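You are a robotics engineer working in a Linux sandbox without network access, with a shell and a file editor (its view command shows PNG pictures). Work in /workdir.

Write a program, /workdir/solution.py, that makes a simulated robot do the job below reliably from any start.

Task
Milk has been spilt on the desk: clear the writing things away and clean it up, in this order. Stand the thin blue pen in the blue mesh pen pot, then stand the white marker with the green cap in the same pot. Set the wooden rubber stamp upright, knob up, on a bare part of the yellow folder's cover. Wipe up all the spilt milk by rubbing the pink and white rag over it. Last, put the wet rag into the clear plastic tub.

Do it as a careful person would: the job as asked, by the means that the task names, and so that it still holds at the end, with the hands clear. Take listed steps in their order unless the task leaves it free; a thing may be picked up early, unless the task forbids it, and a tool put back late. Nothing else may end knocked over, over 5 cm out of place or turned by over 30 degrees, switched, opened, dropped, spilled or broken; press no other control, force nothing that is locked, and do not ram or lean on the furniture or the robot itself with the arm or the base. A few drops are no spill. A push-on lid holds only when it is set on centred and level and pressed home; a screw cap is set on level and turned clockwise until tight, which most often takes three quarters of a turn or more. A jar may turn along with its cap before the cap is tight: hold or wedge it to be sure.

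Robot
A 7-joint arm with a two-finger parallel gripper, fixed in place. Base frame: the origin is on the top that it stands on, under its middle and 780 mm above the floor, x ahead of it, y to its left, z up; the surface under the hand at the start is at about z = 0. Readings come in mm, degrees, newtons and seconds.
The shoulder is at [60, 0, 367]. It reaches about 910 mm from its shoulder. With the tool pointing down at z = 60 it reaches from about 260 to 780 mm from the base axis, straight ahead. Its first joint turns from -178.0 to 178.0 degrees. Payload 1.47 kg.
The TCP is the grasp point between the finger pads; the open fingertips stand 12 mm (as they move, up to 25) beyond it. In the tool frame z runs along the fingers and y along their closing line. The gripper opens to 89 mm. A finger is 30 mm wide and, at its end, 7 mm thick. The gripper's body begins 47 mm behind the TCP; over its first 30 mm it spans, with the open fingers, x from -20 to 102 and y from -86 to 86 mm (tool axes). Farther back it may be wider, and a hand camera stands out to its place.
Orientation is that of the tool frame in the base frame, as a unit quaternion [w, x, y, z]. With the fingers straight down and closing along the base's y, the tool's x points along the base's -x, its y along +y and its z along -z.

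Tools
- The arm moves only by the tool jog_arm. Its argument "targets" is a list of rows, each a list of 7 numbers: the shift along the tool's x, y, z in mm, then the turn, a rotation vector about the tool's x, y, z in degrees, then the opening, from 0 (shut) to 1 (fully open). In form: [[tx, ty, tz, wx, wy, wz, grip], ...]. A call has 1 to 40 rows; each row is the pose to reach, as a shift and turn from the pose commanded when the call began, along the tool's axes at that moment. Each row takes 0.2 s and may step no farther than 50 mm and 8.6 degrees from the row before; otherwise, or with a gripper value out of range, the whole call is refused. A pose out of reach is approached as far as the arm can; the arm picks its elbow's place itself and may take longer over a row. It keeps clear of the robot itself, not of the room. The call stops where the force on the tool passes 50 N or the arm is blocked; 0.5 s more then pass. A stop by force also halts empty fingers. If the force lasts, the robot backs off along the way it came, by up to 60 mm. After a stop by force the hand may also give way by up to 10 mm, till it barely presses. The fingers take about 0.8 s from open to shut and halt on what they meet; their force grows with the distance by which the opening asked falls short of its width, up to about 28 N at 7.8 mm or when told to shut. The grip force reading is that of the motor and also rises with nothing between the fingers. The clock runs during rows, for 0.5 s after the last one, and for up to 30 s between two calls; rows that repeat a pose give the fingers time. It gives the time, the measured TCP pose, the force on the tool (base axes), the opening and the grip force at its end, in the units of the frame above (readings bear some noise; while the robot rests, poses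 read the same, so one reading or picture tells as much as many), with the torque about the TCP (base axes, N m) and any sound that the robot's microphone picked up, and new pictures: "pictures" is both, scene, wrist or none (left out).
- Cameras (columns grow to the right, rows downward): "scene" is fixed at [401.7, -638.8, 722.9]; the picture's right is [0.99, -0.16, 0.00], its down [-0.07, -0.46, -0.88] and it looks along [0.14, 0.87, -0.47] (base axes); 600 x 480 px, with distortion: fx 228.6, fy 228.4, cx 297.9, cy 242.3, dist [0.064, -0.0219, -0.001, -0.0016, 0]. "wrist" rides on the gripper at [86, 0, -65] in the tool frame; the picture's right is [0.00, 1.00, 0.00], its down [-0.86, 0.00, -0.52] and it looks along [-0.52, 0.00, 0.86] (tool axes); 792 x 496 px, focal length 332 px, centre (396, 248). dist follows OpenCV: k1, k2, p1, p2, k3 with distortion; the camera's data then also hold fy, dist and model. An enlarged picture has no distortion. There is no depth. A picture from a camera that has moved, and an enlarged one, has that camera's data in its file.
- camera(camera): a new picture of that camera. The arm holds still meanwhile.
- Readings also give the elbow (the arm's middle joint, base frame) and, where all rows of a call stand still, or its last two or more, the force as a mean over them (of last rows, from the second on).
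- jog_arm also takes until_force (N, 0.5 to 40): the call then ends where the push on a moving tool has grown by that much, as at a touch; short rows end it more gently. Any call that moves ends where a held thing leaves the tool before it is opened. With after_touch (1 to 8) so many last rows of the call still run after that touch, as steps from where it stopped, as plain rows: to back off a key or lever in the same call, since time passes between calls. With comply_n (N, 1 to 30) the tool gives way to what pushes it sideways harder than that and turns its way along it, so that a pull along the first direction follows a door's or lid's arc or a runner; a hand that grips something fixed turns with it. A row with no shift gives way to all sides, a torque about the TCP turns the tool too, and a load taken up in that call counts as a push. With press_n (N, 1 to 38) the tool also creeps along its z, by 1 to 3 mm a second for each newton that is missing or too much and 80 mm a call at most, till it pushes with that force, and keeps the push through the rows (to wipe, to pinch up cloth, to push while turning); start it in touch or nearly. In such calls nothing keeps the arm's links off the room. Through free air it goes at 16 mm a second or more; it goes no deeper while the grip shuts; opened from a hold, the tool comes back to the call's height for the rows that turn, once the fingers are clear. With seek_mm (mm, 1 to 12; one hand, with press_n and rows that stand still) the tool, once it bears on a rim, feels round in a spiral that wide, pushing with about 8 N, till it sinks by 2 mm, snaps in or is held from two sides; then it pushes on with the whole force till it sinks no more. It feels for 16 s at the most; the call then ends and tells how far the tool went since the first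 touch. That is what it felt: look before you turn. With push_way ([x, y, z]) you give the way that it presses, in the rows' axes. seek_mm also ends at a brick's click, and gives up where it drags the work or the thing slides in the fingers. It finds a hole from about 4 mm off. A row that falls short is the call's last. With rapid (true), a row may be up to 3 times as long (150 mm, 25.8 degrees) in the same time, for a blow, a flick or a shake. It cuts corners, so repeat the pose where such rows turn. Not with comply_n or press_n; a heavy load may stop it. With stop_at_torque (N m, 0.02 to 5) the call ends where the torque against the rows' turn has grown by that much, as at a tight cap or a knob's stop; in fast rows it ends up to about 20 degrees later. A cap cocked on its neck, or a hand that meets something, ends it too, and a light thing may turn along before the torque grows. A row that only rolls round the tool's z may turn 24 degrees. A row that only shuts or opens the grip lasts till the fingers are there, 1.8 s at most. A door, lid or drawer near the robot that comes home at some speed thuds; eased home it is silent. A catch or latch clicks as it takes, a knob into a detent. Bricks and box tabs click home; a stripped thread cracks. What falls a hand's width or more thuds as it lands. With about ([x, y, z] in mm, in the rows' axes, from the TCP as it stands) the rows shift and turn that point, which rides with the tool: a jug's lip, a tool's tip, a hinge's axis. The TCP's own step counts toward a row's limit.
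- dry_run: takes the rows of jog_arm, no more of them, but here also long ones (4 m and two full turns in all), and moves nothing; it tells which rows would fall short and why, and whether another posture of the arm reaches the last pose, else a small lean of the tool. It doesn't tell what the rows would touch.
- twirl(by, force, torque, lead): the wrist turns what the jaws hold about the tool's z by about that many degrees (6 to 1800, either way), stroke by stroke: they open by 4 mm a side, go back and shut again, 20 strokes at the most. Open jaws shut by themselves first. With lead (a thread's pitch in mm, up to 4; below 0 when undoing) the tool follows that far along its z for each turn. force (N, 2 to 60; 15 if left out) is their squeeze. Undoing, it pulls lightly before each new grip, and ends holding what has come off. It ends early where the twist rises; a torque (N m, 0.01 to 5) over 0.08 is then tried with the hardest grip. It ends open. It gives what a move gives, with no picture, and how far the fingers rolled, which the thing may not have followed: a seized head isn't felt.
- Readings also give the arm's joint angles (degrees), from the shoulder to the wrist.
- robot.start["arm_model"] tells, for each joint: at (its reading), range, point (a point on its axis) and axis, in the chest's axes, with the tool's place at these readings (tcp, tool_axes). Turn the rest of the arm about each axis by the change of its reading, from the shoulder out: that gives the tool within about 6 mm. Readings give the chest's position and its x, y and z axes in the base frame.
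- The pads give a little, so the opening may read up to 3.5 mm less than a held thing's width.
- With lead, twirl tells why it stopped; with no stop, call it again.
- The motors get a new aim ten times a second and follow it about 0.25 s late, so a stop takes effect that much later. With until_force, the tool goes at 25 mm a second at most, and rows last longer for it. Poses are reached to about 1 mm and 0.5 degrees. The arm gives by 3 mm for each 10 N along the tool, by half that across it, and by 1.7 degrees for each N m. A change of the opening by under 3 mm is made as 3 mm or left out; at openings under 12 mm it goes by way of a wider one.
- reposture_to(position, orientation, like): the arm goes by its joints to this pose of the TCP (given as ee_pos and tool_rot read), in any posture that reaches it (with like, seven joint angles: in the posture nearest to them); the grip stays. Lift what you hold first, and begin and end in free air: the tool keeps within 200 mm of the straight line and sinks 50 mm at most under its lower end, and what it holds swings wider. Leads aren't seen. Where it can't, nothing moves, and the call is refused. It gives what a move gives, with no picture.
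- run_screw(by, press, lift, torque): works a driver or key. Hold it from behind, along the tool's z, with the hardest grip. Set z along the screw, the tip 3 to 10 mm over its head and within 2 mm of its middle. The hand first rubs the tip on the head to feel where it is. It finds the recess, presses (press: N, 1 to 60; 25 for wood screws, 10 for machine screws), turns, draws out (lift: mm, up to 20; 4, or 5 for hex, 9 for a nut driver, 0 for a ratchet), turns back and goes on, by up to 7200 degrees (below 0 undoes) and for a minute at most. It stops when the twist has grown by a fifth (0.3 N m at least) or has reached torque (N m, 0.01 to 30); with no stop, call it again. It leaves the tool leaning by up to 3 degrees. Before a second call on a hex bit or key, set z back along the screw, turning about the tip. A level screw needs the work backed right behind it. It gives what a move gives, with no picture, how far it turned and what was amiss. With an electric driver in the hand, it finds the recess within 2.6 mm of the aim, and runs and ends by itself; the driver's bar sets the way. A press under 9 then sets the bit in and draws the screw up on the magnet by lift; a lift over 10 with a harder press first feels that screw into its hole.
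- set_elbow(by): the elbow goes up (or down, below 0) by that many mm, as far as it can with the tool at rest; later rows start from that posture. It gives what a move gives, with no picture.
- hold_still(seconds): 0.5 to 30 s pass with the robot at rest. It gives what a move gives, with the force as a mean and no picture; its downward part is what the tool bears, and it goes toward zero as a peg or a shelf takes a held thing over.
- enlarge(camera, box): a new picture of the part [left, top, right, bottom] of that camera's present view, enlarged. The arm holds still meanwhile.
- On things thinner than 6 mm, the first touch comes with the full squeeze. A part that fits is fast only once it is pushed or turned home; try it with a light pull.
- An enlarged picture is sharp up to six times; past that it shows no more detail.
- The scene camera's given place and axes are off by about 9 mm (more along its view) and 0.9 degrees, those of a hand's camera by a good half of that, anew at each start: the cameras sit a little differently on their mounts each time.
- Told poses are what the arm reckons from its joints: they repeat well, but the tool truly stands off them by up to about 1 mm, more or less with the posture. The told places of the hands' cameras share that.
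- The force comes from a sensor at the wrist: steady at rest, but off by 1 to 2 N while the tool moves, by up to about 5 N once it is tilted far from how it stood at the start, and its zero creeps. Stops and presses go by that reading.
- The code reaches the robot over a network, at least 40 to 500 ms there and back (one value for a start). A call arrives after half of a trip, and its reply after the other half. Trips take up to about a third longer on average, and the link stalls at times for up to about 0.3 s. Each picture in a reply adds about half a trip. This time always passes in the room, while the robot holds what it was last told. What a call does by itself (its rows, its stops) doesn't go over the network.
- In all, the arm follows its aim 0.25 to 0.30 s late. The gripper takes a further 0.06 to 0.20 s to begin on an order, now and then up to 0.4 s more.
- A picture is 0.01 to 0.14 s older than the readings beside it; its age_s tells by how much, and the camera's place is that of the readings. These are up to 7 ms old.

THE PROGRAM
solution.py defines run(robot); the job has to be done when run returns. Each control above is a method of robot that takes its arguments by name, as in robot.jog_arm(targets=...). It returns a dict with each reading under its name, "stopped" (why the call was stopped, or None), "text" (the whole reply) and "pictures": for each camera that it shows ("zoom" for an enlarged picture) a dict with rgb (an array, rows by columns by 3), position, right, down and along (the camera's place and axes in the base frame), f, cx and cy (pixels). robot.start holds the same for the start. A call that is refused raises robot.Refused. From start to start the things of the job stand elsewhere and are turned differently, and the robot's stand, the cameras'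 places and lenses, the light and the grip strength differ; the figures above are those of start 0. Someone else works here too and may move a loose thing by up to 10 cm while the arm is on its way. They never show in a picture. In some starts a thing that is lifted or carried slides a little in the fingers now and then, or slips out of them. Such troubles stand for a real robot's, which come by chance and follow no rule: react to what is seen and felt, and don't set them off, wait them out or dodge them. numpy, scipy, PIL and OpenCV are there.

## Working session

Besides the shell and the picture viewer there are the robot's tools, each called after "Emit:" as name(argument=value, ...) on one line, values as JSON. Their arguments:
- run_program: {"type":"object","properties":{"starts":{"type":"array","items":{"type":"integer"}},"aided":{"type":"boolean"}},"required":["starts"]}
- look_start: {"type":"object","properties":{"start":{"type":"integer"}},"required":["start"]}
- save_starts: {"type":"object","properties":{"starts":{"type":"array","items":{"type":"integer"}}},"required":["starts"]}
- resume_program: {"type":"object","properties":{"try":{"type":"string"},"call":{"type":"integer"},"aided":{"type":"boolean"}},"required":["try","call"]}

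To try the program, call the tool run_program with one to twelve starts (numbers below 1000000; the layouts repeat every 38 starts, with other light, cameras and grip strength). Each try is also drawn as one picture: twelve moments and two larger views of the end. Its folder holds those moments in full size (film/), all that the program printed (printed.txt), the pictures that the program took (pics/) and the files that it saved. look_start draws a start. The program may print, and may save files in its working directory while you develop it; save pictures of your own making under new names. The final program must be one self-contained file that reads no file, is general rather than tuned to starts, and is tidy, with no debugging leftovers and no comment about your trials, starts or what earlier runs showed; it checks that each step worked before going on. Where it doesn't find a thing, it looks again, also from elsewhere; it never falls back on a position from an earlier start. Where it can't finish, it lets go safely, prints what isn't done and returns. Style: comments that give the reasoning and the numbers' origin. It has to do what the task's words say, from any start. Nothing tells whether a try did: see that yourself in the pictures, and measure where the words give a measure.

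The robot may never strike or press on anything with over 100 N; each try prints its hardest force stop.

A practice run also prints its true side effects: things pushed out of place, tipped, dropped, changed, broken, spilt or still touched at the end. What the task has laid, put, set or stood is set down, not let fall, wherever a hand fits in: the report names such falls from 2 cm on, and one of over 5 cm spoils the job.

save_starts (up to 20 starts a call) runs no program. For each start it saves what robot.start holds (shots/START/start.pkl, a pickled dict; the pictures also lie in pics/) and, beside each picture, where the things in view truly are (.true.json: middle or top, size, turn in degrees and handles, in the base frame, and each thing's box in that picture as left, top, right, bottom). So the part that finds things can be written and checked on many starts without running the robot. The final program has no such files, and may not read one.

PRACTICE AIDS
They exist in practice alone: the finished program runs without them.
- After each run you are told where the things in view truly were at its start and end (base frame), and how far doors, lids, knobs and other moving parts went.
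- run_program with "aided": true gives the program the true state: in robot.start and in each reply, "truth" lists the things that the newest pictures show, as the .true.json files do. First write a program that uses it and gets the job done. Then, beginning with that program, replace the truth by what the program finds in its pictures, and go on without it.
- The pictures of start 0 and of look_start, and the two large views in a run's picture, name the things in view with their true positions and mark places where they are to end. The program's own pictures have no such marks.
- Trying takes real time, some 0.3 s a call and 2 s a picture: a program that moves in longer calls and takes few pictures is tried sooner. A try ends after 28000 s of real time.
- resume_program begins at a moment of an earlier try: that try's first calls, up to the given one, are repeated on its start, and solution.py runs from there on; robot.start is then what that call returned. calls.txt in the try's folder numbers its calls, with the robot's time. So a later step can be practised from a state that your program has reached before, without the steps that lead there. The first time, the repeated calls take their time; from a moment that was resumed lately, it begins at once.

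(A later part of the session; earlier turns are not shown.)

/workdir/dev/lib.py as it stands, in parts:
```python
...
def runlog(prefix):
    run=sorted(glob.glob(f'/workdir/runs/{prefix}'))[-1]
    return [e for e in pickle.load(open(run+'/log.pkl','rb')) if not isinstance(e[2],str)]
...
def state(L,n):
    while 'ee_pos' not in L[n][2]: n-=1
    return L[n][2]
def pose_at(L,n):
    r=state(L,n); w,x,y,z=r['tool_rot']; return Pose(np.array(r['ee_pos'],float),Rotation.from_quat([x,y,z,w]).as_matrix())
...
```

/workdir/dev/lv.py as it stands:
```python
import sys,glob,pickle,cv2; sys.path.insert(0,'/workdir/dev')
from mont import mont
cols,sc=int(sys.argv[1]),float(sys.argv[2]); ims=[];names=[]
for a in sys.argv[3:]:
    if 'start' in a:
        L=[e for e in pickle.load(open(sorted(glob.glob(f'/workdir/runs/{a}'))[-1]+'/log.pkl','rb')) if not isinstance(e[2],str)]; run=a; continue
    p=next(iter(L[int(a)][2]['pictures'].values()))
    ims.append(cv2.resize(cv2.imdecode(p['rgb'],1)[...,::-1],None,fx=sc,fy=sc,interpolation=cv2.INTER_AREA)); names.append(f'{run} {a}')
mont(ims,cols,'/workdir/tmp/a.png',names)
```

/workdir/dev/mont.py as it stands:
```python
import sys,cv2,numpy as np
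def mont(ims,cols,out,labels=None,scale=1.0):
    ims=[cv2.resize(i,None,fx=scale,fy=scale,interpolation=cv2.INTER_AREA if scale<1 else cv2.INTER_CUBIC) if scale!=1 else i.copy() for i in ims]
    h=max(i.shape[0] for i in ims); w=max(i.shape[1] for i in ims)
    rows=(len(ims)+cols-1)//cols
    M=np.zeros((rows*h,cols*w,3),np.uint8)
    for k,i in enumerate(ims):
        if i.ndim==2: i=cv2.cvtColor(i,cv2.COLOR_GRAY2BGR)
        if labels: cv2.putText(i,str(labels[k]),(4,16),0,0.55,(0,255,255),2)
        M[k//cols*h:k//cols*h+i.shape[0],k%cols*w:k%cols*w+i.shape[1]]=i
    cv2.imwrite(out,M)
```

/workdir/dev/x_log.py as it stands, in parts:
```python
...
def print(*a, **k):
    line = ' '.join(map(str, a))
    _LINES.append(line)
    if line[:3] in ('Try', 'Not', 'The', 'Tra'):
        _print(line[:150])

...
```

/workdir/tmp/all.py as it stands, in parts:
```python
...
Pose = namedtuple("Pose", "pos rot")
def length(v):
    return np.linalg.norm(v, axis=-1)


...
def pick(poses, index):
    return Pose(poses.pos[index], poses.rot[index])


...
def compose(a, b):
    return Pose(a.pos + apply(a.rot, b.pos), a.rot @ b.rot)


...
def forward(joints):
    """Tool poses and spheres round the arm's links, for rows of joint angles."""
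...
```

```bash
cd /workdir && echo "--- 0"; awk '/== take stamp/{f=1} f' runs/014_start0/log.txt | grep -v -e review -e camera -e enlarge -e "fit " | cut -c1-175 | head -90
```

```text
--- 0
== take stamp 
== choose_grip stamp 
      cost 0.1 opening 53.0 tilt 30 joints [-26.  11.   0. 143.  41.  46.  35.]
  119 t177 jog_arm 1  [ 505.6 -124.2  259.6] F[0.2 0.7 0.2] w53.6  
  120 t179 repostu   [404.7 -76.9 127.7] F[0.1 0.5 0. ] w53.6  
  123 t180 jog_arm 1  [405.2 -78.5 127.8] F[0.4 0.3 0.2] w53.6  
  124 t182 hold_st  {'seconds': 0.5} [404.9 -78.2 127.8] F[0.  0.5 0. ] w53.6  
  125 t184 jog_arm 11 {'until_force': 5} [405.  -77.1  77.8] F[-0.2  0.5  0.1] w53.6  
  126 t186 jog_arm 5 {'until_force': 3.5} [405.  -77.3  73. ] F[0.  0.6 0. ] w53.6  
  127 t187 hold_st  {'seconds': 0.5} [405.  -77.3  73.2] F[0.  0.6 0.1] w53.6  
  130 t189 jog_arm 4  [404.7 -78.1 127.2] F[-0.1  0.4  0. ] w53.6  
== choose_grip stamp 
      cost 0.0 opening 53.0 tilt 30 joints [-44.  16.   0. 134.  18.  58.  18.]
  131 t191 jog_arm 1  [404.8 -78.  127. ] F[-0.2  0.6 -0.1] w53.6  
  132 t192 repostu   [ 400.5 -152.2  176.2] F[-0.4  0.6  0.1] w53.6  
  133 t193 repostu   [ 331.1 -193.   128.1] F[ 0.   0.5 -0.1] w53.6  
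== choose_grip stamp 
      cost 0.0 opening 53.0 tilt 30 joints [-24.  15.   0. 136.  29.  53.  28.]
  136 t195 jog_arm 1  [ 331.3 -192.7  127.9] F[-0.1  0.6  0.1] w53.6  
  137 t197 repostu   [408.5 -75.5 128. ] F[-0.2  0.2 -0.1] w53.6  
  140 t199 jog_arm 1  [408.4 -74.4 127.8] F[-0.1  0.3  0.1] w53.6  
  141 t200 hold_st  {'seconds': 0.5} [408.5 -74.6 127.8] F[-0.1  0.4  0. ] w53.6  
  142 t203 jog_arm 11 {'until_force': 5} [409.4 -74.8  77.4] F[-0.1  0.5  0. ] w53.6  
  143 t205 jog_arm 5 {'until_force': 3.5} [409.3 -74.8  72.8] F[ 0.   0.4 -0.1] w53.6  
  144 t206 hold_st  {'seconds': 0.5} [409.1 -74.8  72.7] F[ 0.1  0.5 -0.1] w53.6  
  147 t208 jog_arm 1  [409.2 -74.8  72.8] F[0.4 0.5 0.2] w30.8  
      TRUTH rubber stamp [407.0, -73.0, 39.0] -> [407.0, -73.0, 95.0]
  148 t210 jog_arm 4  [409.  -74.8 128.2] F[ 0.   0.5 -0.3] w30.8  
      grip stamp [11.7  0.  32.4] z[-0.51, -0.0, -0.86] [(0.47, 0.8), (0.33, 0.17)] truth [15.3  1.6 30.7]
== put  
  151 dry_run 
      TRUTH rubber stamp [407.0, -73.0, 94.0] -> [703.0, 339.0, 99.0]
  152 t215 jog_arm 19  [705.4 336.  132.5] F[-0.2  0.3 -0.6] w30.8  
      grip stamp [11.7  0.  32.4] z[-0.51, -0.0, -0.86] [(0.31, 0.8), (0.32, 0.38)] truth [15.7  2.9 29.8]
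  155 t217 jog_arm 1  [704.6 336.4 132.2] F[-0.1  0.5 -0.8] w30.8  
  156 t218 hold_st  {'seconds': 0.5} [704.8 336.4 132.6] F[-0.1  0.5 -0.7] w30.8  
      TRUTH rubber stamp [702.0, 340.0, 99.0] -> [702.0, 339.0, 65.0]
  157 t220 jog_arm 8 {'until_force': 5} [704.7 335.5  98.2] F[0.  0.3 1. ] w30.8  
  158 t222 jog_arm 18 {'until_force': 3.5} [704.9 334.8  97.1] F[ 0.  -0.4  1.4] w31.2 stopped in row 6: the force on the tool changed by as much as was asked; the commanded p
  159 t223 hold_st  {'seconds': 0.5} [704.1 335.1  97.6] F[0.2 0.3 1. ] w31.2  
  160 t224 jog_arm 1  [704.  335.3  96.6] F[-0.2  0.4 -0.2] w51.7  
  161 t226 jog_arm 5  [704.3 335.3 166.4] F[-0.1  0.5 -0.5] w51.7  
  162 t228 jog_arm 1  [704.6 335.2 166.7] F[ 0.   0.4 -0.1] w88.8  
  163 t229 repostu   [693.  305.  258.8] F[-0.3  0.2 -0.1] w88.8  
  165 t231 repostu   [593.8 339.6 233. ] F[-0.1  0.5  0.4] w88.8  
  167 t235 repostu   [673.  350.  261.6] F[-0.3  0.4  0. ] w88.8  
== pinch_rag 
  169 t237 jog_arm 1  [672.7 350.1 261.3] F[-0.2  0.4  0.1] w70.0  
  170 t238 repostu   [837.6 216.4  85.7] F[0.1 0.1 0. ] w70.0  
  171 t239 jog_arm 1 {'until_force': 12} [836.8 217.2  85.2] F[-0.1  0.4 -0.1] w70.0  
  174 t244 jog_arm 2 {'until_force': 12} [837.2 217.7  31.9] F[-0.1  0.4 -0.1] w70.0  
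  177 t252 jog_arm 1  [837.4 216.9  31.4] F[0.  0.7 0.9] w3.6  
  178 t254 jog_arm 11  [836.8 216.3 215.4] F[0.2 0.5 0.1] w3.2  
== rub  
  179 dry_run 
  180 t256 jog_arm 4  [846.  160.5 213.8] F[0.2 0.3 0. ] w3.2  
  181 t260 jog_arm 13  [846.6 161.9  68.8] F[0.2 0.3 0.2] w3.2  
  182 t261 hold_st  {'seconds': 0.5} [846.2 161.8  68.4] F[-0.1  0.2 -0.1] w3.2  
  183 t263 jog_arm 7 {'until_force': 5} [845.4 161.5  36.2] F[0.  0.2 0.4] w3.2  
  184 t265 jog_arm 7 {'until_force': 3.5} [846.7 160.6  31.9] F[-0.3  0.4  1.5] w3.2 stopped in row 7: the force on the tool changed by as much as was asked; the commanded pos
  185 t266 hold_st  {'seconds': 0.5} [845.8 160.6  31.4] F[0.5 0.3 1.9] w3.2  
      TRUTH pen [564.0, -105.0, 65.0] -> [557.0, -103.0, 63.0]
      TRUTH marker pen [550.0, -110.0, 72.0] -> [550.0, -83.0, 66.0]
  188 t275 jog_arm 34 {'press_n': 6.0, 'push_way': [-0.6381665182457651, -0.0025214876777298334, 0.7698942376001843]} [858.1  29.   30.1] F[1.1 0.  3.1] w3.2  
      TRUTH pen [557.0, -103.0, 63.0] -> [539.0, -96.0, 70.0]
      TRUTH pen pot [550.0, -91.0, 49.0] -> [540.0, -88.0, 56.0]
      TRUTH marker pen [550.0, -83.0, 66.0] -> [526.0, -86.0, 70.0]
  189 t280 jog_arm 25 {'press_n': 6.0, 'push_way': [-0.6527460011389636, -0.0005874654064801366, 0.7575766052891868]} [723.4  60.4  30.5] F[1.1 0.  1.1] w3.2  
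      TRUTH pen [539.0, -96.0, 70.0] -> [565.0, -99.0, 64.0]
      TRUTH pen pot [540.0, -88.0, 56.0] -> [555.0, -89.0, 49.0]
      TRUTH marker pen [526.0, -86.0, 70.0] -> [556.0, -83.0, 65.0]
  190 t286 jog_arm 24 {'press_n': 6.0, 'push_way': [-0.6446217544897848, -0.002379091187166532, 0.7644979617786003]} [823.1 115.2  30.1] F[-2.8 -0.2  6.3] w3.2  
  193 t293 jog_arm 29 {'press_n': 6.0, 'push_way': [-0.6373556849590017, 0.005007292708392758, 0.7705534750230996]} [819.8  16.2  30. ] F[0.1 1.9 6. ] w3.2  
      TRUTH pen [565.0, -99.0, 64.0] -> [550.0, -206.0, -5.0]
      TRUTH pen pot [555.0, -89.0, 49.0] -> [540.0, -185.0, 1.0]
      TRUTH marker pen [556.0, -83.0, 65.0] -> [542.0, -199.0, 13.0]
  194 t299 jog_arm 25 {'press_n': 6.0, 'push_way': [-0.643136141183153, 0.0008299950200298944, 0.7657514054915671]} [775.   20.7  32.1] F[-0.4  1.9 -1.1] w3.2 stopped in row 2
Trying again: the arm was stopped: stopped in row 25: the arm was blocked (forearm on something outside); the commanded pose is now the measured one
== recover 
      TRUTH pen [550.0, -206.0, -5.0] -> [529.0, -284.0, -772.0]
      TRUTH pen pot [540.0, -185.0, 1.0] -> [572.0, -337.0, -741.0]
      TRUTH marker pen [542.0, -199.0, 13.0] -> [523.0, -248.0, -771.0]
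  195 t302 jog_arm 11  [776.2  18.9 221.2] F[ 0.1 -0.1 -0.5] w3.2  
== survey rag
  196 t304 repostu   [500.8 170.1 461.4] F[ 0.2 -0.1 -0.5] w3.2  
  198 t305 repostu   [642.  136.  329.1] F[ 0.2  0.  -0.1] w3.2  
  200 t310 repostu   [ 641.9 -143.5  295.4] F[ 0.  -0.1 -0.7] w3.2  
  202 t314 repostu   [471.8  96.7 311.3] F[ 0.2  0.  -0.3] w3.2  
  204 t316 repostu   [407.  -73.5 332.9] F[ 0.2 -0.2 -0.3] w3.2  
  206 t318 repostu   [361.5  87.3 333.7] F[-0.2 -0.3 -0.2] w3.2  
```

```bash
cd /workdir && echo "--- 41"; awk '/== take stamp/{f=1} f' runs/014_start41/log.txt | grep -v -e "review [ptm]" -e camera -e enlarge -e "fit [ptm]" | cut -c1-175 | head -18;  echo "--- 47"; awk '/== pinch_rag/{f=1} f' runs/014_start47/log.txt | grep -v -e "review" -e "fit " | cut -c1-150; grep -B3 -m1 Trying runs/014_start0/log.txt | cut -c1-150
```

```text
--- 41
== take stamp 
== choose_grip stamp 
      cost 0.6 opening 53.0 tilt 40 joints [-69.   4.  -0. 154. -14.  61.  -8.]
   90 t140 jog_arm 1  [ 448.3 -474.4  259.3] F[-0.6  0.5 -0.3] w52.9  
   91 t143 repostu   [  86.2 -181.7  127.1] F[-0.7  0.7 -1. ] w52.9  
      review stamp old 0.64 sight 1.51 []  
   94 t145 jog_arm 1  [  86.6 -181.7  127. ] F[-0.8  0.7 -0.8] w52.9  
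   95 t146 hold_st  {'seconds': 0.5} [  86.6 -181.7  127. ] F[-0.8  0.5 -0.8] w52.9  
   96 t149 jog_arm 11 {'until_force': 5} [  87.  -182.    74.7] F[-0.4  0.5 -0.9] w52.9  
   97 t150 jog_arm 4 {'until_force': 3.5} [  86.3 -181.4   72.2] F[-0.6  0.6 -1.4] w52.9  
   98 t151 hold_st  {'seconds': 0.5} [  86.3 -181.3   72.3] F[-0.6  0.6 -1.3] w52.9  
      fit stamp 2v 0.73 at [  99.7 -318.9   39. ] z[0.0, 0.0, 1.0] err [  18.7 -141.9    0. ] 0.3s
      review stamp old 0.25 sight 1.08 []  CHANGED 145
  101 t154 jog_arm 4  [  86.7 -181.5  126.5] F[-0.5  0.1 -1.3] w52.9  
== choose_grip stamp 
      cost 0.2 opening 53.0 tilt 30 joints [-68.   3.   0. 154. -51.  39. -38.]
  102 t156 jog_arm 1  [  86.7 -181.5  126.3] F[-0.5  0.1 -1.3] w52.9  
  103 t157 repostu   [  93.5 -284.7  158.9] F[-0.3  0.8 -1. ] w52.9  
--- 47
== pinch_rag 
  126 t197 jog_arm 1  [702.6 328.  262.6] F[-0.1  0.4  0.3] w69.6  
  127 t198 repostu   [848.6 210.2  85.6] F[ 0.   0.1 -0.2] w69.6  
  128 t199 jog_arm 1 {'until_force': 12} [846.8 209.7  84.7] F[-0.2  0.6 -0.7] w69.6  
  129 camera 
  130 enlarge 
  131 t204 jog_arm 2 {'until_force': 12} [849.4 209.2  31.2] F[ 0.1  0.5 -0.6] w69.6  
  132 camera 
  133 enlarge 
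  134 t212 jog_arm 1  [849.1 209.7  30.8] F[ 0.   0.5 -0.6] w2.9  
  135 t214 jog_arm 11  [849.4 209.7 216.2] F[ 0.4  0.3 -0.5] w2.9  
== rub  
  136 dry_run 
  137 t218 jog_arm 10  [827.6 163.4 212.9] F[-0.3  0.1 -0.2] w2.9  
  138 t221 jog_arm 13  [827.5 163.3  68.6] F[-0.4 -0.1  0.3] w2.9  
  139 t222 hold_st  {'seconds': 0.5} [827.1 163.5  68.1] F[-0.5 -0.1 -0.1] w2.9  
  140 t224 jog_arm 7 {'until_force': 5} [828.4 162.9  36.3] F[-0.5 -0.2  0.7] w2.9  
  141 t227 jog_arm 8 {'until_force': 3.5} [827.3 163.1  31.6] F[-1.  -0.3  3.1] w2.9  
  142 t228 hold_st  {'seconds': 0.5} [827.3 163.1  31.6] F[-1.2 -0.4  3.2] w2.9  
  143 t229 jog_arm 1  [827.3 163.1  31.6] F[-1.  -0.5  2.9] w2.9  
  144 camera 
  145 enlarge 
  146 t238 jog_arm 34 {'press_n': 6.0, 'push_way': [-0.6448500889061692, 0.0011594284017979184, 0.7643081960593429]} [855.4  38.3  29.8] F[ 2.1 -0.5  
  147 t244 jog_arm 26 {'press_n': 6.0, 'push_way': [-0.6455543362240496, -0.00042015251536306475, 0.7637142282648602]} [764.7  60.8  29.6] F[-4.4  1.7
  148 t250 jog_arm 26 {'press_n': 6.0, 'push_way': [-0.6368293610293969, 0.002937703868243574, 0.770999179524124]} [821.2 125.5  29.7] F[-3.  -0.3  4.
  149 camera 
  150 enlarge 
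  151 t257 jog_arm 29 {'press_n': 6.0, 'push_way': [-0.6388879448050843, -0.0023790911871665182, 0.7692961288787682]} [817.7  26.9  29.8] F[-0.2  2.6 
  152 t264 jog_arm 27 {'press_n': 6.0, 'push_way': [-0.6479218532849415, 0.004329264025115728, 0.7616945119329712]} [757.4  74.5  29.9] F[ 0.8 -3.8  7
  153 t270 jog_arm 28 {'press_n': 6.0, 'push_way': [-0.6463053044707426, -0.007169662689963052, 0.7630452472493968]} [776.6  55.9  29.6] F[-2.8  0.8  
  154 t273 jog_arm 11  [775.8  55.4 211.1] F[-0.2 -0.4 -0.3] w2.9  
== leftover_milk 
  155 t274 repostu   [788.4  65.9 295.5] F[ 0.  -0.4 -0.9] w2.9  
  156 t278 repostu   [649.3 220.9 308.8] F[-0.8 -0.4  0.4] w2.9  
  157 t279 repostu   [637.5 211.9 224.1] F[-1.2 -0.6  0.2] w2.9  
  158 camera 
  159 enlarge 
== stow_rag 
  160 dry_run 
  161 t283 jog_arm 13  [499.4  76.6 243.4] F[ 0.  -0.5  0.6] w2.9  
  162 camera 
  163 enlarge 
  164 t285 jog_arm 1  [498.6  76.8 241.7] F[0.  0.  0.2] w2.9  
  165 t288 jog_arm 13  [499.1  76.7 116.1] F[ 0.2 -0.1  0.9] w2.9  
  166 t291 jog_arm 2 {'until_force': 6} [498.6  76.5  57.4] F[ 0.1 -0.3  0.9] w2.9  
  167 camera 
  168 enlarge 
  169 t294 jog_arm 1  [498.4  76.5  57.6] F[-0.4  0.   0.9] w40.1  
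  170 t297 jog_arm 10  [498.9  77.  167.4] F[-0.1 -0.2  0.7] w40.1  
  171 t298 jog_arm 1  [499.   77.  167.1] F[-0.1 -0.2  0.6] w88.8  
  172 t300 repostu   [486.4  51.  232.2] F[0.  0.2 0.5] w88.8  
  173 camera 
  174 t301 repostu   [535.8 155.  212.3] F[-0.6 -0.3  1.2] w88.8  
  175 camera 
  176 t304 repostu   [437.3 178.2 192.2] F[-0.5 -0.4  0.7] w88.8  
  177 camera 
The job is done.
cpu 37.33038362
   69 dry_run 
      TRUTH marker pen [676.0, 69.0, 64.0] -> [664.0, 51.0, 10.0]
   70 t105 jog_arm 27  [632.2  84.2 243.9] F[0.2 0.2 0.2] w0.0 stopped in row 9: the held thing left the tool; the commanded pose is now the measured 
Trying again: the arm was stopped: stopped in row 9: the held thing left the tool; the commanded pose is now the measured one
```

```bash
cd /workdir && cat > tmp/t8.py <<'E'
import sys; sys.path.insert(0,'dev')
from lib import *
for run,ns in (('014_start0',(177,180,185,188,189,190,193,194)),('014_start47',(134,137,146,147,148,151,152,153))):
  L=runlog(run)
  for n in ns:
    r=L[n][2]; q=np.array(r['joint angles']); p,l=forward([q]); print(n,q,np.round(r['ee_pos']),'elbow',np.round(r['elbow']),'wrist',np.round(l[0,:2].mean(0)),'back',np.round(l[0,4]))
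E
python3 tmp/t8.py; python3 dev/lv.py 3 0.65 014_start0 186 187 191 192 014_start47 149 150
```

```text
177 [15.8 83.  -0.3 43.8 -1.5 23.1  3. ] [837. 217.  31.] elbow [346.  81. 350.] wrist [655. 167. 207.] back [524. 131. 309.]
180 [  1.5  54.5  13.5  72.7   1.2  15.3 -18.8] [846. 160. 214.] elbow [328.  19. 496.] wrist [641.  98. 357.] back [509.  57. 456.]
185 [  2.3  79.9  15.2  57.8  -0.5   5.5 -23.5] [846. 161.  31.] elbow [357.  26. 369.] wrist [640. 102. 176.] back [528.  60. 297.]
188 [-15.3  82.6  28.2  57.1  -9.6   9.  -34.2] [858.  29.  30.] elbow [353. -54. 359.] wrist [650. -15. 177.] back [528. -52. 290.]
189 [-19.4  61.8  23.2 103.8 -10.2 -17.  -27.4] [723.  60.  30.] elbow [332. -74. 463.] wrist [516.   8. 175.] back [461. -42. 328.]
190 [ -6.3  74.4  19.7  71.2  -6.7  -0.1 -23.5] [823. 115.  30.] elbow [356. -15. 398.] wrist [618.  58. 176.] back [519.  14. 307.]
193 [-20.9  75.   28.   74.3 -11.8   1.5 -32.5] [820.  16.  30.] elbow [344. -82. 398.] wrist [613. -30. 178.] back [509. -72. 306.]
194 [-24.   68.7  27.   90.3 -14.2  -9.4 -30.3] [775.  21.  32.] elbow [335. -96. 430.] wrist [564. -28. 173.] back [483. -76. 314.]
134 [ 14.2  84.8   1.1  43.1  41.4  17.8 -56.2] [849. 210.  31.] elbow [347.  74. 341.] wrist [655. 155. 192.] back [525. 120. 296.]
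137 [ 46.7  65.  -49.4  72.1  34.4  26.   21.4] [828. 163. 213.] elbow [281. 176. 460.] wrist [616. 198. 357.] back [464. 215. 431.]
146 [ 23.9  84.6 -33.4  56.9  32.4  10.   15.9] [855.  38.  30.] elbow [342.  94. 351.] wrist [644.  80. 171.] back [517. 109. 281.]
147 [ 30.9  68.1 -24.   89.6  33.6  -7.3   9.6] [765.  61.  30.] elbow [320. 130. 432.] wrist [555. 109. 172.] back [468. 138. 315.]
148 [ 36.9  82.  -37.9  66.3  33.5   9.7  24. ] [821. 126.  30.] elbow [316. 152. 367.] wrist [610. 156. 175.] back [485. 181. 287.]
151 [ 23.5  74.8 -24.8  74.7  27.4  -1.2  12.7] [818.  27.  30.] elbow [340.  97. 398.] wrist [605.  71. 170.] back [502. 102. 302.]
152 [ 34.6  68.4 -26.9  91.5  30.   -7.6  16.7] [757.  74.  30.] elbow [312. 145. 431.] wrist [546. 117. 171.] back [460. 151. 314.]
153 [ 28.6  68.8 -24.   87.2  26.2  -5.9  15.2] [777.  56.  30.] elbow [325. 121. 428.] wrist [566.  95. 174.] back [477. 125. 316.]
```

View /workdir/tmp/a.png

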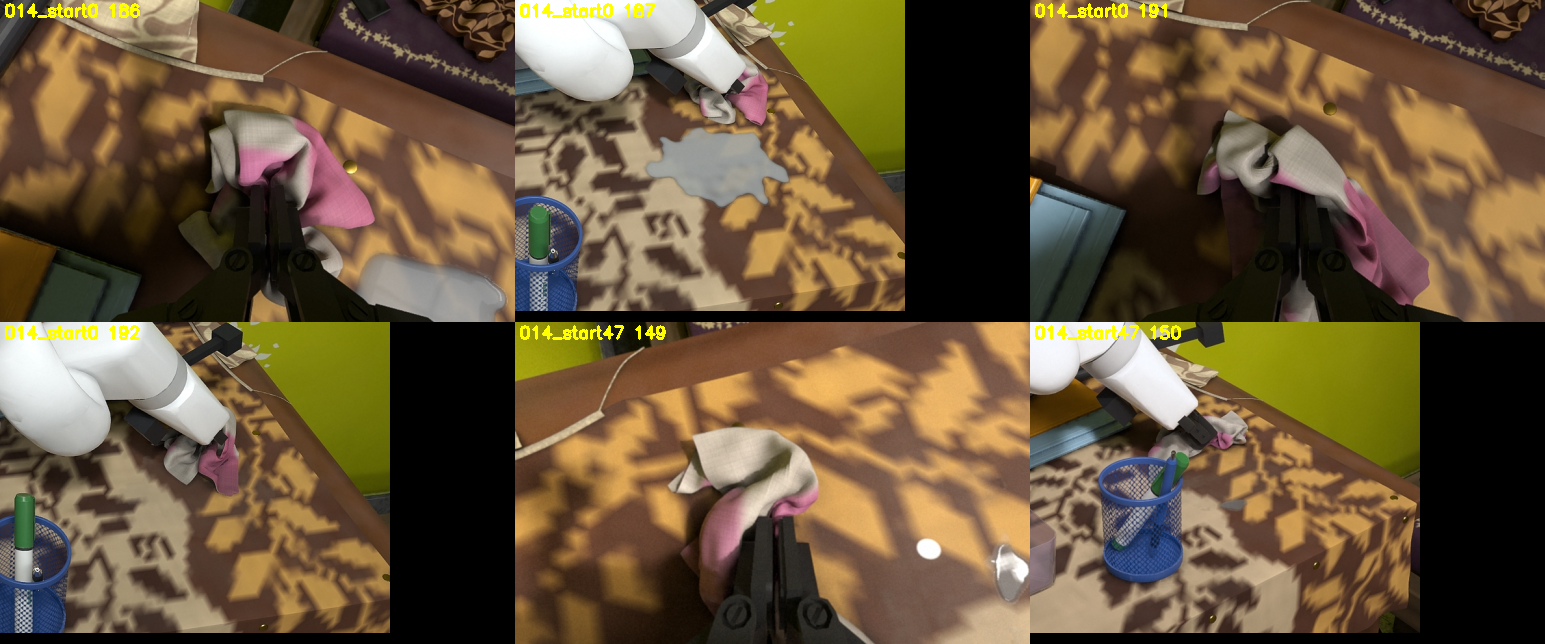

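```bash
cd /workdir && cat > tmp/t9.py <<'E'
import sys; sys.path.insert(0,'dev')
from lib import *
def jac(q):
    P,_=forward(q+np.vstack([np.zeros(7),0.01*np.eye(7)]))
    return pick(P,0),np.hstack([P.pos[1:]-P.pos[0],Rotation.from_matrix(P.rot[1:]@P.rot[0].T).as_rotvec(degrees=True)]).T/0.01
def track(q,poses,W=np.ones(7),pull=None,sub=3):
    q=q.copy()
    for pos,rot in zip(*poses):
        for k in range(sub):
            p,J=jac(q); e=np.r_[pos-p.pos,Rotation.from_matrix(rot@p.rot.T).as_rotvec(degrees=True)]
            S=np.r_[1,1,1,5,5,5.]; J=J*S[:,None]; e=e*S
            Ji=W[:,None]*J.T@np.linalg.inv(J*W@J.T+0.05*np.eye(6))
            q+=Ji@e/(sub-k if k<sub-1 else 1)
            if pull is not None: q+=(np.eye(7)-Ji@J)@pull(q)/sub
    return q
data=[]
for run in ('014_start0','014_start47','014_start41','013_start0','013_start47','012_start43','012_start39'):
    L=runlog(run)
    for n,(name,kw,r) in enumerate(L):
        if name=='jog_arm' and not r['stopped'] and len(kw['targets'])>3:
            rows=np.array(kw['targets']); o=pose_at(L,n-1)
            P=compose(o,Pose(rows[:,:3],Rotation.from_rotvec(rows[:,3:6],degrees=True).as_matrix()))
            q0=np.array(state(L,n-1)['joint angles']); q1=np.array(r['joint angles'])
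            if np.abs(q1-q0).max()>8: data.append((run,n,q0,q1,P,'press_n' in kw))
pickle.dump([(a,b,c,d,tuple(e),f) for a,b,c,d,e,f in data],open('tmp/jogs.pkl','wb'))
for run,n,q0,q1,P,pr in data[::2]:
    q=track(q0,P); l=forward([q,q1])[1]
    print(run[-8:],n,len(P.pos),int(pr),np.round(q0),np.round(q1-q0),'err',np.round(q-q1),'wrist %.0f elbow %.0f'%(length(l[0,:2]-l[1,:2]).max(),length(l[0,-1]-l[1,-1])))
E
python3 tmp/t9.py | cut -c1-190
```

```text
4_start0 36 21 0 [-11.  50.  -1.  91.  54.  23.  94.] [ 56. -25. -37.  26. -99.  38.  34.] err [-0.  0.  0.  0. -0. -0.  1.] wrist 3 elbow 1
4_start0 46 5 0 [ 40.  42. -34. 116. -43.  50. 137.] [  3. -10.  -3.   2.  -1.   6.  -5.] err [-0. -0.  0. -0.  0.  0. -0.] wrist 1 elbow 1
4_start0 106 23 0 [  7.  45.   7.  83. -50. 106. -32.] [ 0. 12. -1. -3.  0. -8.  7.] err [-0.  1.  1. -1. -0.  1.  0.] wrist 3 elbow 3
4_start0 125 11 0 [-26.  11.   0. 143.  40.  46.  36.] [-0.  9.  2. -2.  6. -6. -7.] err [-0.  0.  0.  0.  0. -0. -0.] wrist 1 elbow 1
4_start0 142 11 0 [-24.  15.  -0. 136.  29.  53.  28.] [-0.  9.  1. -1.  3. -6. -4.] err [-0. -0.  0.  0.  0. -0. -0.] wrist 1 elbow 1
4_start0 152 19 0 [-24.  15.  -0. 135.  29.  54.  28.] [ 37.  52.  12. -84.  -2.   8.  54.] err [-1.  0.  1. -0. -1.  0.  0.] wrist 2 elbow 2
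4_start0 180 4 0 [16. 58.  0. 59. -2. 33.  3.] [-14.  -4.  13.  14.   3. -18. -22.] err [-0. -0.  0.  0. -0. -1. -0.] wrist 1 elbow 1
4_start0 188 34 1 [  2.  80.  15.  58.  -0.   6. -24.] [-18.   3.  13.  -1.  -9.   4. -11.] err [ 1. -1. -1.  0.  2.  1. -0.] wrist 4 elbow 4
4_start0 190 24 1 [-19.  62.  23. 104. -10. -17. -27.] [ 13.  13.  -4. -33.   3.  17.   4.] err [ 1.  0. -0. -0.  1. -0. -1.] wrist 5 elbow 4
4_start0 195 11 0 [-24.  69.  27.  90. -14.  -9. -30.] [ -6. -26.   6.  11.   4.  14.   5.] err [-1.  0.  1.  0. -0.  0. -1.] wrist 2 elbow 4
4_start0 248 13 0 [ 12.  57.   6.  63. -48.  33.  65.] [  3.  18.  -7. -10.  -2.  -9.   8.] err [-1.  0.  1. -0. -1.  1. -0.] wrist 1 elbow 2
4_start0 256 25 1 [  2.  79.  -1.  54. -53.  14.  68.] [ 36. -11. -45.  41.  -8. -30.  42.] err [  0.   1.  -2.  -4. -12.  -1.  14.] wrist 26 elbow 4
4_start0 260 30 1 [ 16.  73. -10.  64. -49.  14.  77.] [ -6.  -2.  -6.   8.   4. -12.  -6.] err [-2. -1.  3. -1. -7.  2.  5.] wrist 9 elbow 9
4_start0 262 24 1 [ 31.  66. -33.  90. -36.  -6.  79.] [  3.  -2.  -7.  16.   7. -16.  -7.] err [ 1.  2. -4. -1. -7. -1.  8.] wrist 17 elbow 8
4_start0 269 14 0 [-32.  34.   0. 124. -76. -51.  25.] [ 62.  -0. -30. -34. -86. -11.  79.] err [-9. -2. 14. -0. -9.  1.  8.] wrist 14 elbow 20
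4_start0 278 10 0 [  26.   51.  -25.   94. -152.  -42.   95.] [  4. -12.  -5.   0.  -5. -11.   4.] err [ 0.  0. -0. -0.  0. -0. -0.] wrist 1 elbow 0
_start47 28 11 0 [-27.  32.   1. 139. -44. -23.  12.] [ 6. 10. -5. -3.  7. -7. -5.] err [-0.  0. -0. -0. -0. -0.  0.] wrist 1 elbow 1
_start47 38 24 0 [-26.  32.  -0. 139. -42. -24.  11.] [ -0.   6.  53. -32. -45. 109. -58.] err [-0. -0.  0.  0. -0.  0.  0.] wrist 1 elbow 1
_start47 48 5 0 [-20.  51.  44. 104. -96.  83. -37.] [-3. -9.  3.  2.  6. -0. -6.] err [-1.  1.  1. -0. -1.  1.  0.] wrist 2 elbow 4
_start47 78 23 0 [ 20.  25.  -7. 139.  37. -44.  -3.] [ -4.  22.   3.  -7.  -8. -13.  12.] err [-0. -0.  0. -0. -0.  0. -0.] wrist 1 elbow 1
_start47 97 11 0 [ 20.  -2.   5. 159.   3.  54.   2.] [  5.  12.  -5.  -0.   1. -12.  -2.] err [-5. -0.  5.  0. -2. -0.  2.] wrist 3 elbow 4
_start47 107 20 0 [ 25.  -2.   0. 158.   3.  54.   2.] [  2.  61.  11. -92. -47.  -4. -88.] err [ 1. -0. -1.  0.  1. -0. -0.] wrist 1 elbow 2
_start47 137 10 0 [ 17.  58.  -6.  62.  41.  26. -50.] [ 30.   7. -43.  10.  -6.  -0.  71.] err [ 0.  0. -1.  0.  2. -0. -1.] wrist 2 elbow 2
_start47 146 34 1 [ 40.  87. -44.  59.  37.  15.  28.] [-16.  -2.  10.  -2.  -5.  -5. -12.] err [ 1. -0. -1.  1.  3.  0. -2.] wrist 5 elbow 4
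_start47 148 26 1 [ 31.  68. -24.  90.  34.  -7.  10.] [  6.  14. -14. -23.  -0.  17.  14.] err [ 1.  1. -1. -0.  3.  0. -1.] wrist 5 elbow 5
_start47 152 27 1 [ 24.  75. -25.  75.  27.  -1.  13.] [11. -6. -2. 17.  3. -6.  4.] err [ 0. -0.  1.  0.  1. -0. -2.] wrist 7 elbow 2
_start47 161 13 0 [ 37.  34.  -1. 101. -72.  63. 129.] [-21. -30.  -1.  25.  58.  -9. -14.] err [ 0. -0. -0.  0. -0. -0.  0.] wrist 3 elbow 1
_start47 170 10 0 [ 19.  29.  -6. 130. -21.  25. 124.] [ -1. -17.   2.   1.   5.  16.  -6.] err [-1. -0.  1. -0. -0.  0.  0.] wrist 0 elbow 1
_start41 43 23 0 [-23.  34.  -7. 104. -64.  78. -42.] [-0. 15. -0. -5. -0. -5.  9.] err [-1. -0.  1.  0. -1.  0. -0.] wrist 1 elbow 2
_start41 72 21 0 [-33.  57.  -1.  69. -13.  72.  -4.] [  24.  -43.  -32.   65. -111.  -34.  164.] err [-3. -0.  3.  0. -1.  1. -0.] wrist 2 elbow 4
_start41 82 5 0 [ -24.   32.  -14.  130. -132.   49.  176.] [  0. -12.  -2.   4.   3.  -5. -10.] err [ 0.  0. -0.  0. -0.  0.  0.] wrist 1 elbow 1
_start41 101 4 0 [-66.  16.  -3. 153. -15.  50.  -6.] [  1. -12.   0.   1.   2.  11.  -2.] err [-1. -0.  1.  0. -0. -0.  0.] wrist 1 elbow 1
_start41 116 9 0 [-63.  16.  -7. 151. -61.  32. -27.] [ -1. -30.   6.   3.  24.  21. -27.] err [ 3.  0. -3. -0. -1.  0.  0.] wrist 1 elbow 4
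_start41 141 4 0 [-64.  16.  -1. 155. -21.  49.  -6.] [  1. -13.   0.   2.   4.  11.  -4.] err [-1. -0.  1.  0. -0.  0.  0.] wrist 0 elbow 0
_start41 156 9 0 [-63.  15.  -7. 151. -62.  32. -26.] [ -1. -30.   6.   3.  24.  21. -27.] err [ 2.  0. -3. -0. -0.  1.  0.] wrist 1 elbow 3
_start41 181 4 0 [-62.  16.  -4. 155. -20.  48.  -7.] [  1. -13.   0.   2.   2.  11.  -3.] err [-1. -0.  0. -0.  0.  0. -0.] wrist 2 elbow 1
_start41 196 9 0 [-65.  16.  -4. 151. -62.  33. -26.] [  3. -30.   2.   3.  24.  21. -27.] err [-1.  0.  1.  0.  0. -0. -0.] wrist 1 elbow 2
3_start0 41 23 0 [ 44.  24. -38. 118. -46.  61. 127.] [ -4.  16.   4.  -1.   2. -12.   8.] err [ 0.  0. -0. -0.  0.  0. -0.] wrist 1 elbow 0
3_start0 71 19 0 [ 21.  45.  -2.  98. -44.  44. 108.] [-59.  -9.  11.  -5.  84.  46. -68.] err [ 1. -0. -1.  0.  0. -0. -0.] wrist 2 elbow 3
3_start0 81 6 0 [-36.  47.   8.  93.  39.  80.  32.] [ -1. -10.   0.   2.   0.   7.   5.] err [-0.  0.  0. -0. -0.  0.  0.] wrist 2 elbow 1
3_start0 107 23 0 [-15.  37. -21.  91.  52.  98.  32.] [-1. 12.  3. -0.  3. -8. -8.] err [ 1.  0. -1. -0.  0.  1. -0.] wrist 1 elbow 2
3_start0 134 11 0 [ 14.  -9.  -3. 147. -13.  32. 112.] [-29.  46. -18. -56.  64.  67. -80.] err [ 2.  1. -3.  0.  2.  1. -1.] wrist 2 elbow 6
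3_start0 144 6 0 [-17.  49. -18.  90.  54.  90.  25.] [  0. -11.  -1.   2.  -3.   6.   6.] err [ 0.  0. -1. -0.  0.  0. -0.] wrist 1 elbow 2
3_start0 177 23 0 [ -24.    6.   12.  148.   16.   66. -175.] [-10.  25.   8.  -3.  -9. -21.   4.] err [ 11.  -2. -10.  -0.   8.   2.  -6.] wrist 10 elbow 30
_start47 2 5 0 [-103.  -54.   69.  128.   50.   82.  125.] [ -1.   7. -11. -19. -11.  16.   5.] err [-1. -1.  0. -0.  0.  1. -0.] wrist 2 elbow 3
_start47 34 4 0 [-22.  43.  -4. 135. -36. -30.   7.] [ -7. -11.   6.   4.  -7.   8.   5.] err [ 0. -0. -0.  0. -0. -0.  0.] wrist 1 elbow 1
_start47 43 23 0 [-26.  38.  51. 107. -86.  85. -46.] [ 6. 14. -8. -2. -9. -1.  9.] err [ 0. -0.  0.  0.  0. -0.  0.] wrist 2 elbow 1
_start47 63 18 0 [ 21. -25.   0. 139.  -8.  73.  19.] [ -3.  64.  -3. -52. -43.   8. -71.] err [ 1. -0. -1.  1.  0. -1.  0.] wrist 3 elbow 3
_start47 73 6 0 [ 18.  50.  -3.  86. -53.  74. -43.] [  0. -10.   0.   2.   1.   6.  -6.] err [-0. -0.  0.  0.  0. -0.  0.] wrist 1 elbow 1
_start47 92 23 0 [ 20.  40.  -2.  87. -52.  83. -50.] [-0. 12. -1. -2. -1. -7.  8.] err [-0. -0.  0. -0. -0.  0.  0.] wrist 1 elbow 0
_start47 111 17 0 [ 21. -25.   0. 139.  -8.  74.  19.] [ 15. -12. -72.  38. -15. -55. -87.] err [-0. -0. -0. -0. -1.  1.  0.] wrist 3 elbow 2
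_start47 121 5 0 [ 107.  -40. -140.  170.   -8.  -18.  -91.] [-39.  12.  37.   6.  -9.  19.  13.] err [ 1.  0. -0. -0.  0. -0.  0.] wrist 2 elbow 3
_start43 46 4 0 [ 2. 79.  0. 38. -1. 73. -6.] [-0. -8.  0.  6.  0.  2.  0.] err [ 0.  0. -0. -0.  0.  0. -0.] wrist 1 elbow 1
_start43 87 23 0 [ -51.   61.   34.   74.   14.  126. -141.] [ 4. 14. -3. -8. -7. -5. -5.] err [ 0.  0. -0. -0.  0.  0. -0.] wrist 1 elbow 1
_start39 2 4 0 [  38.    4.    7.  112.   -0.   65. -135.] [ -1.  -1.   1. -18.   0.  19.  -0.] err [ 1.  0. -1. -0. -0.  0.  0.] wrist 1 elbow 1
```

```bash
cd /workdir; wc -l src/*.py; ls dev runs | head -80
```

```text
  361 src/p1_geometry.py
  169 src/p2_arm.py
  220 src/p3_view.py
  285 src/p4_find.py
  263 src/p5_scene.py
  193 src/p6_plan.py
  183 src/p7_eyes.py
  287 src/p8_job.py
   50 src/p9_run.py
 2011 total
dev:
build.sh
camu.py
colours.py
crops.py
ed.py
kin0.py
lib.py
lv.py
maps.py
mont.py
prof.py
show.py
t_dbg.py
t_find.py
t_plan.py
t_stamp.py
x_base.py
x_log.py
x_self.py
x_survey.py

runs:
003_start0
004_start0
005_start0
006_start0
007_start41
007_start73
008_start0
009_start40
009_start41
009_start45
009_start46
009_start50
009_start56
009_start58
009_start59
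009_start61
009_start66
009_start72
009_start73
010_start0
010_start39
011_start0
011_start39
011_start41
011_start43
012_start0
012_start39
012_start41
012_start43
013_start0
013_start41
013_start47
014_start0
014_start41
014_start47
```

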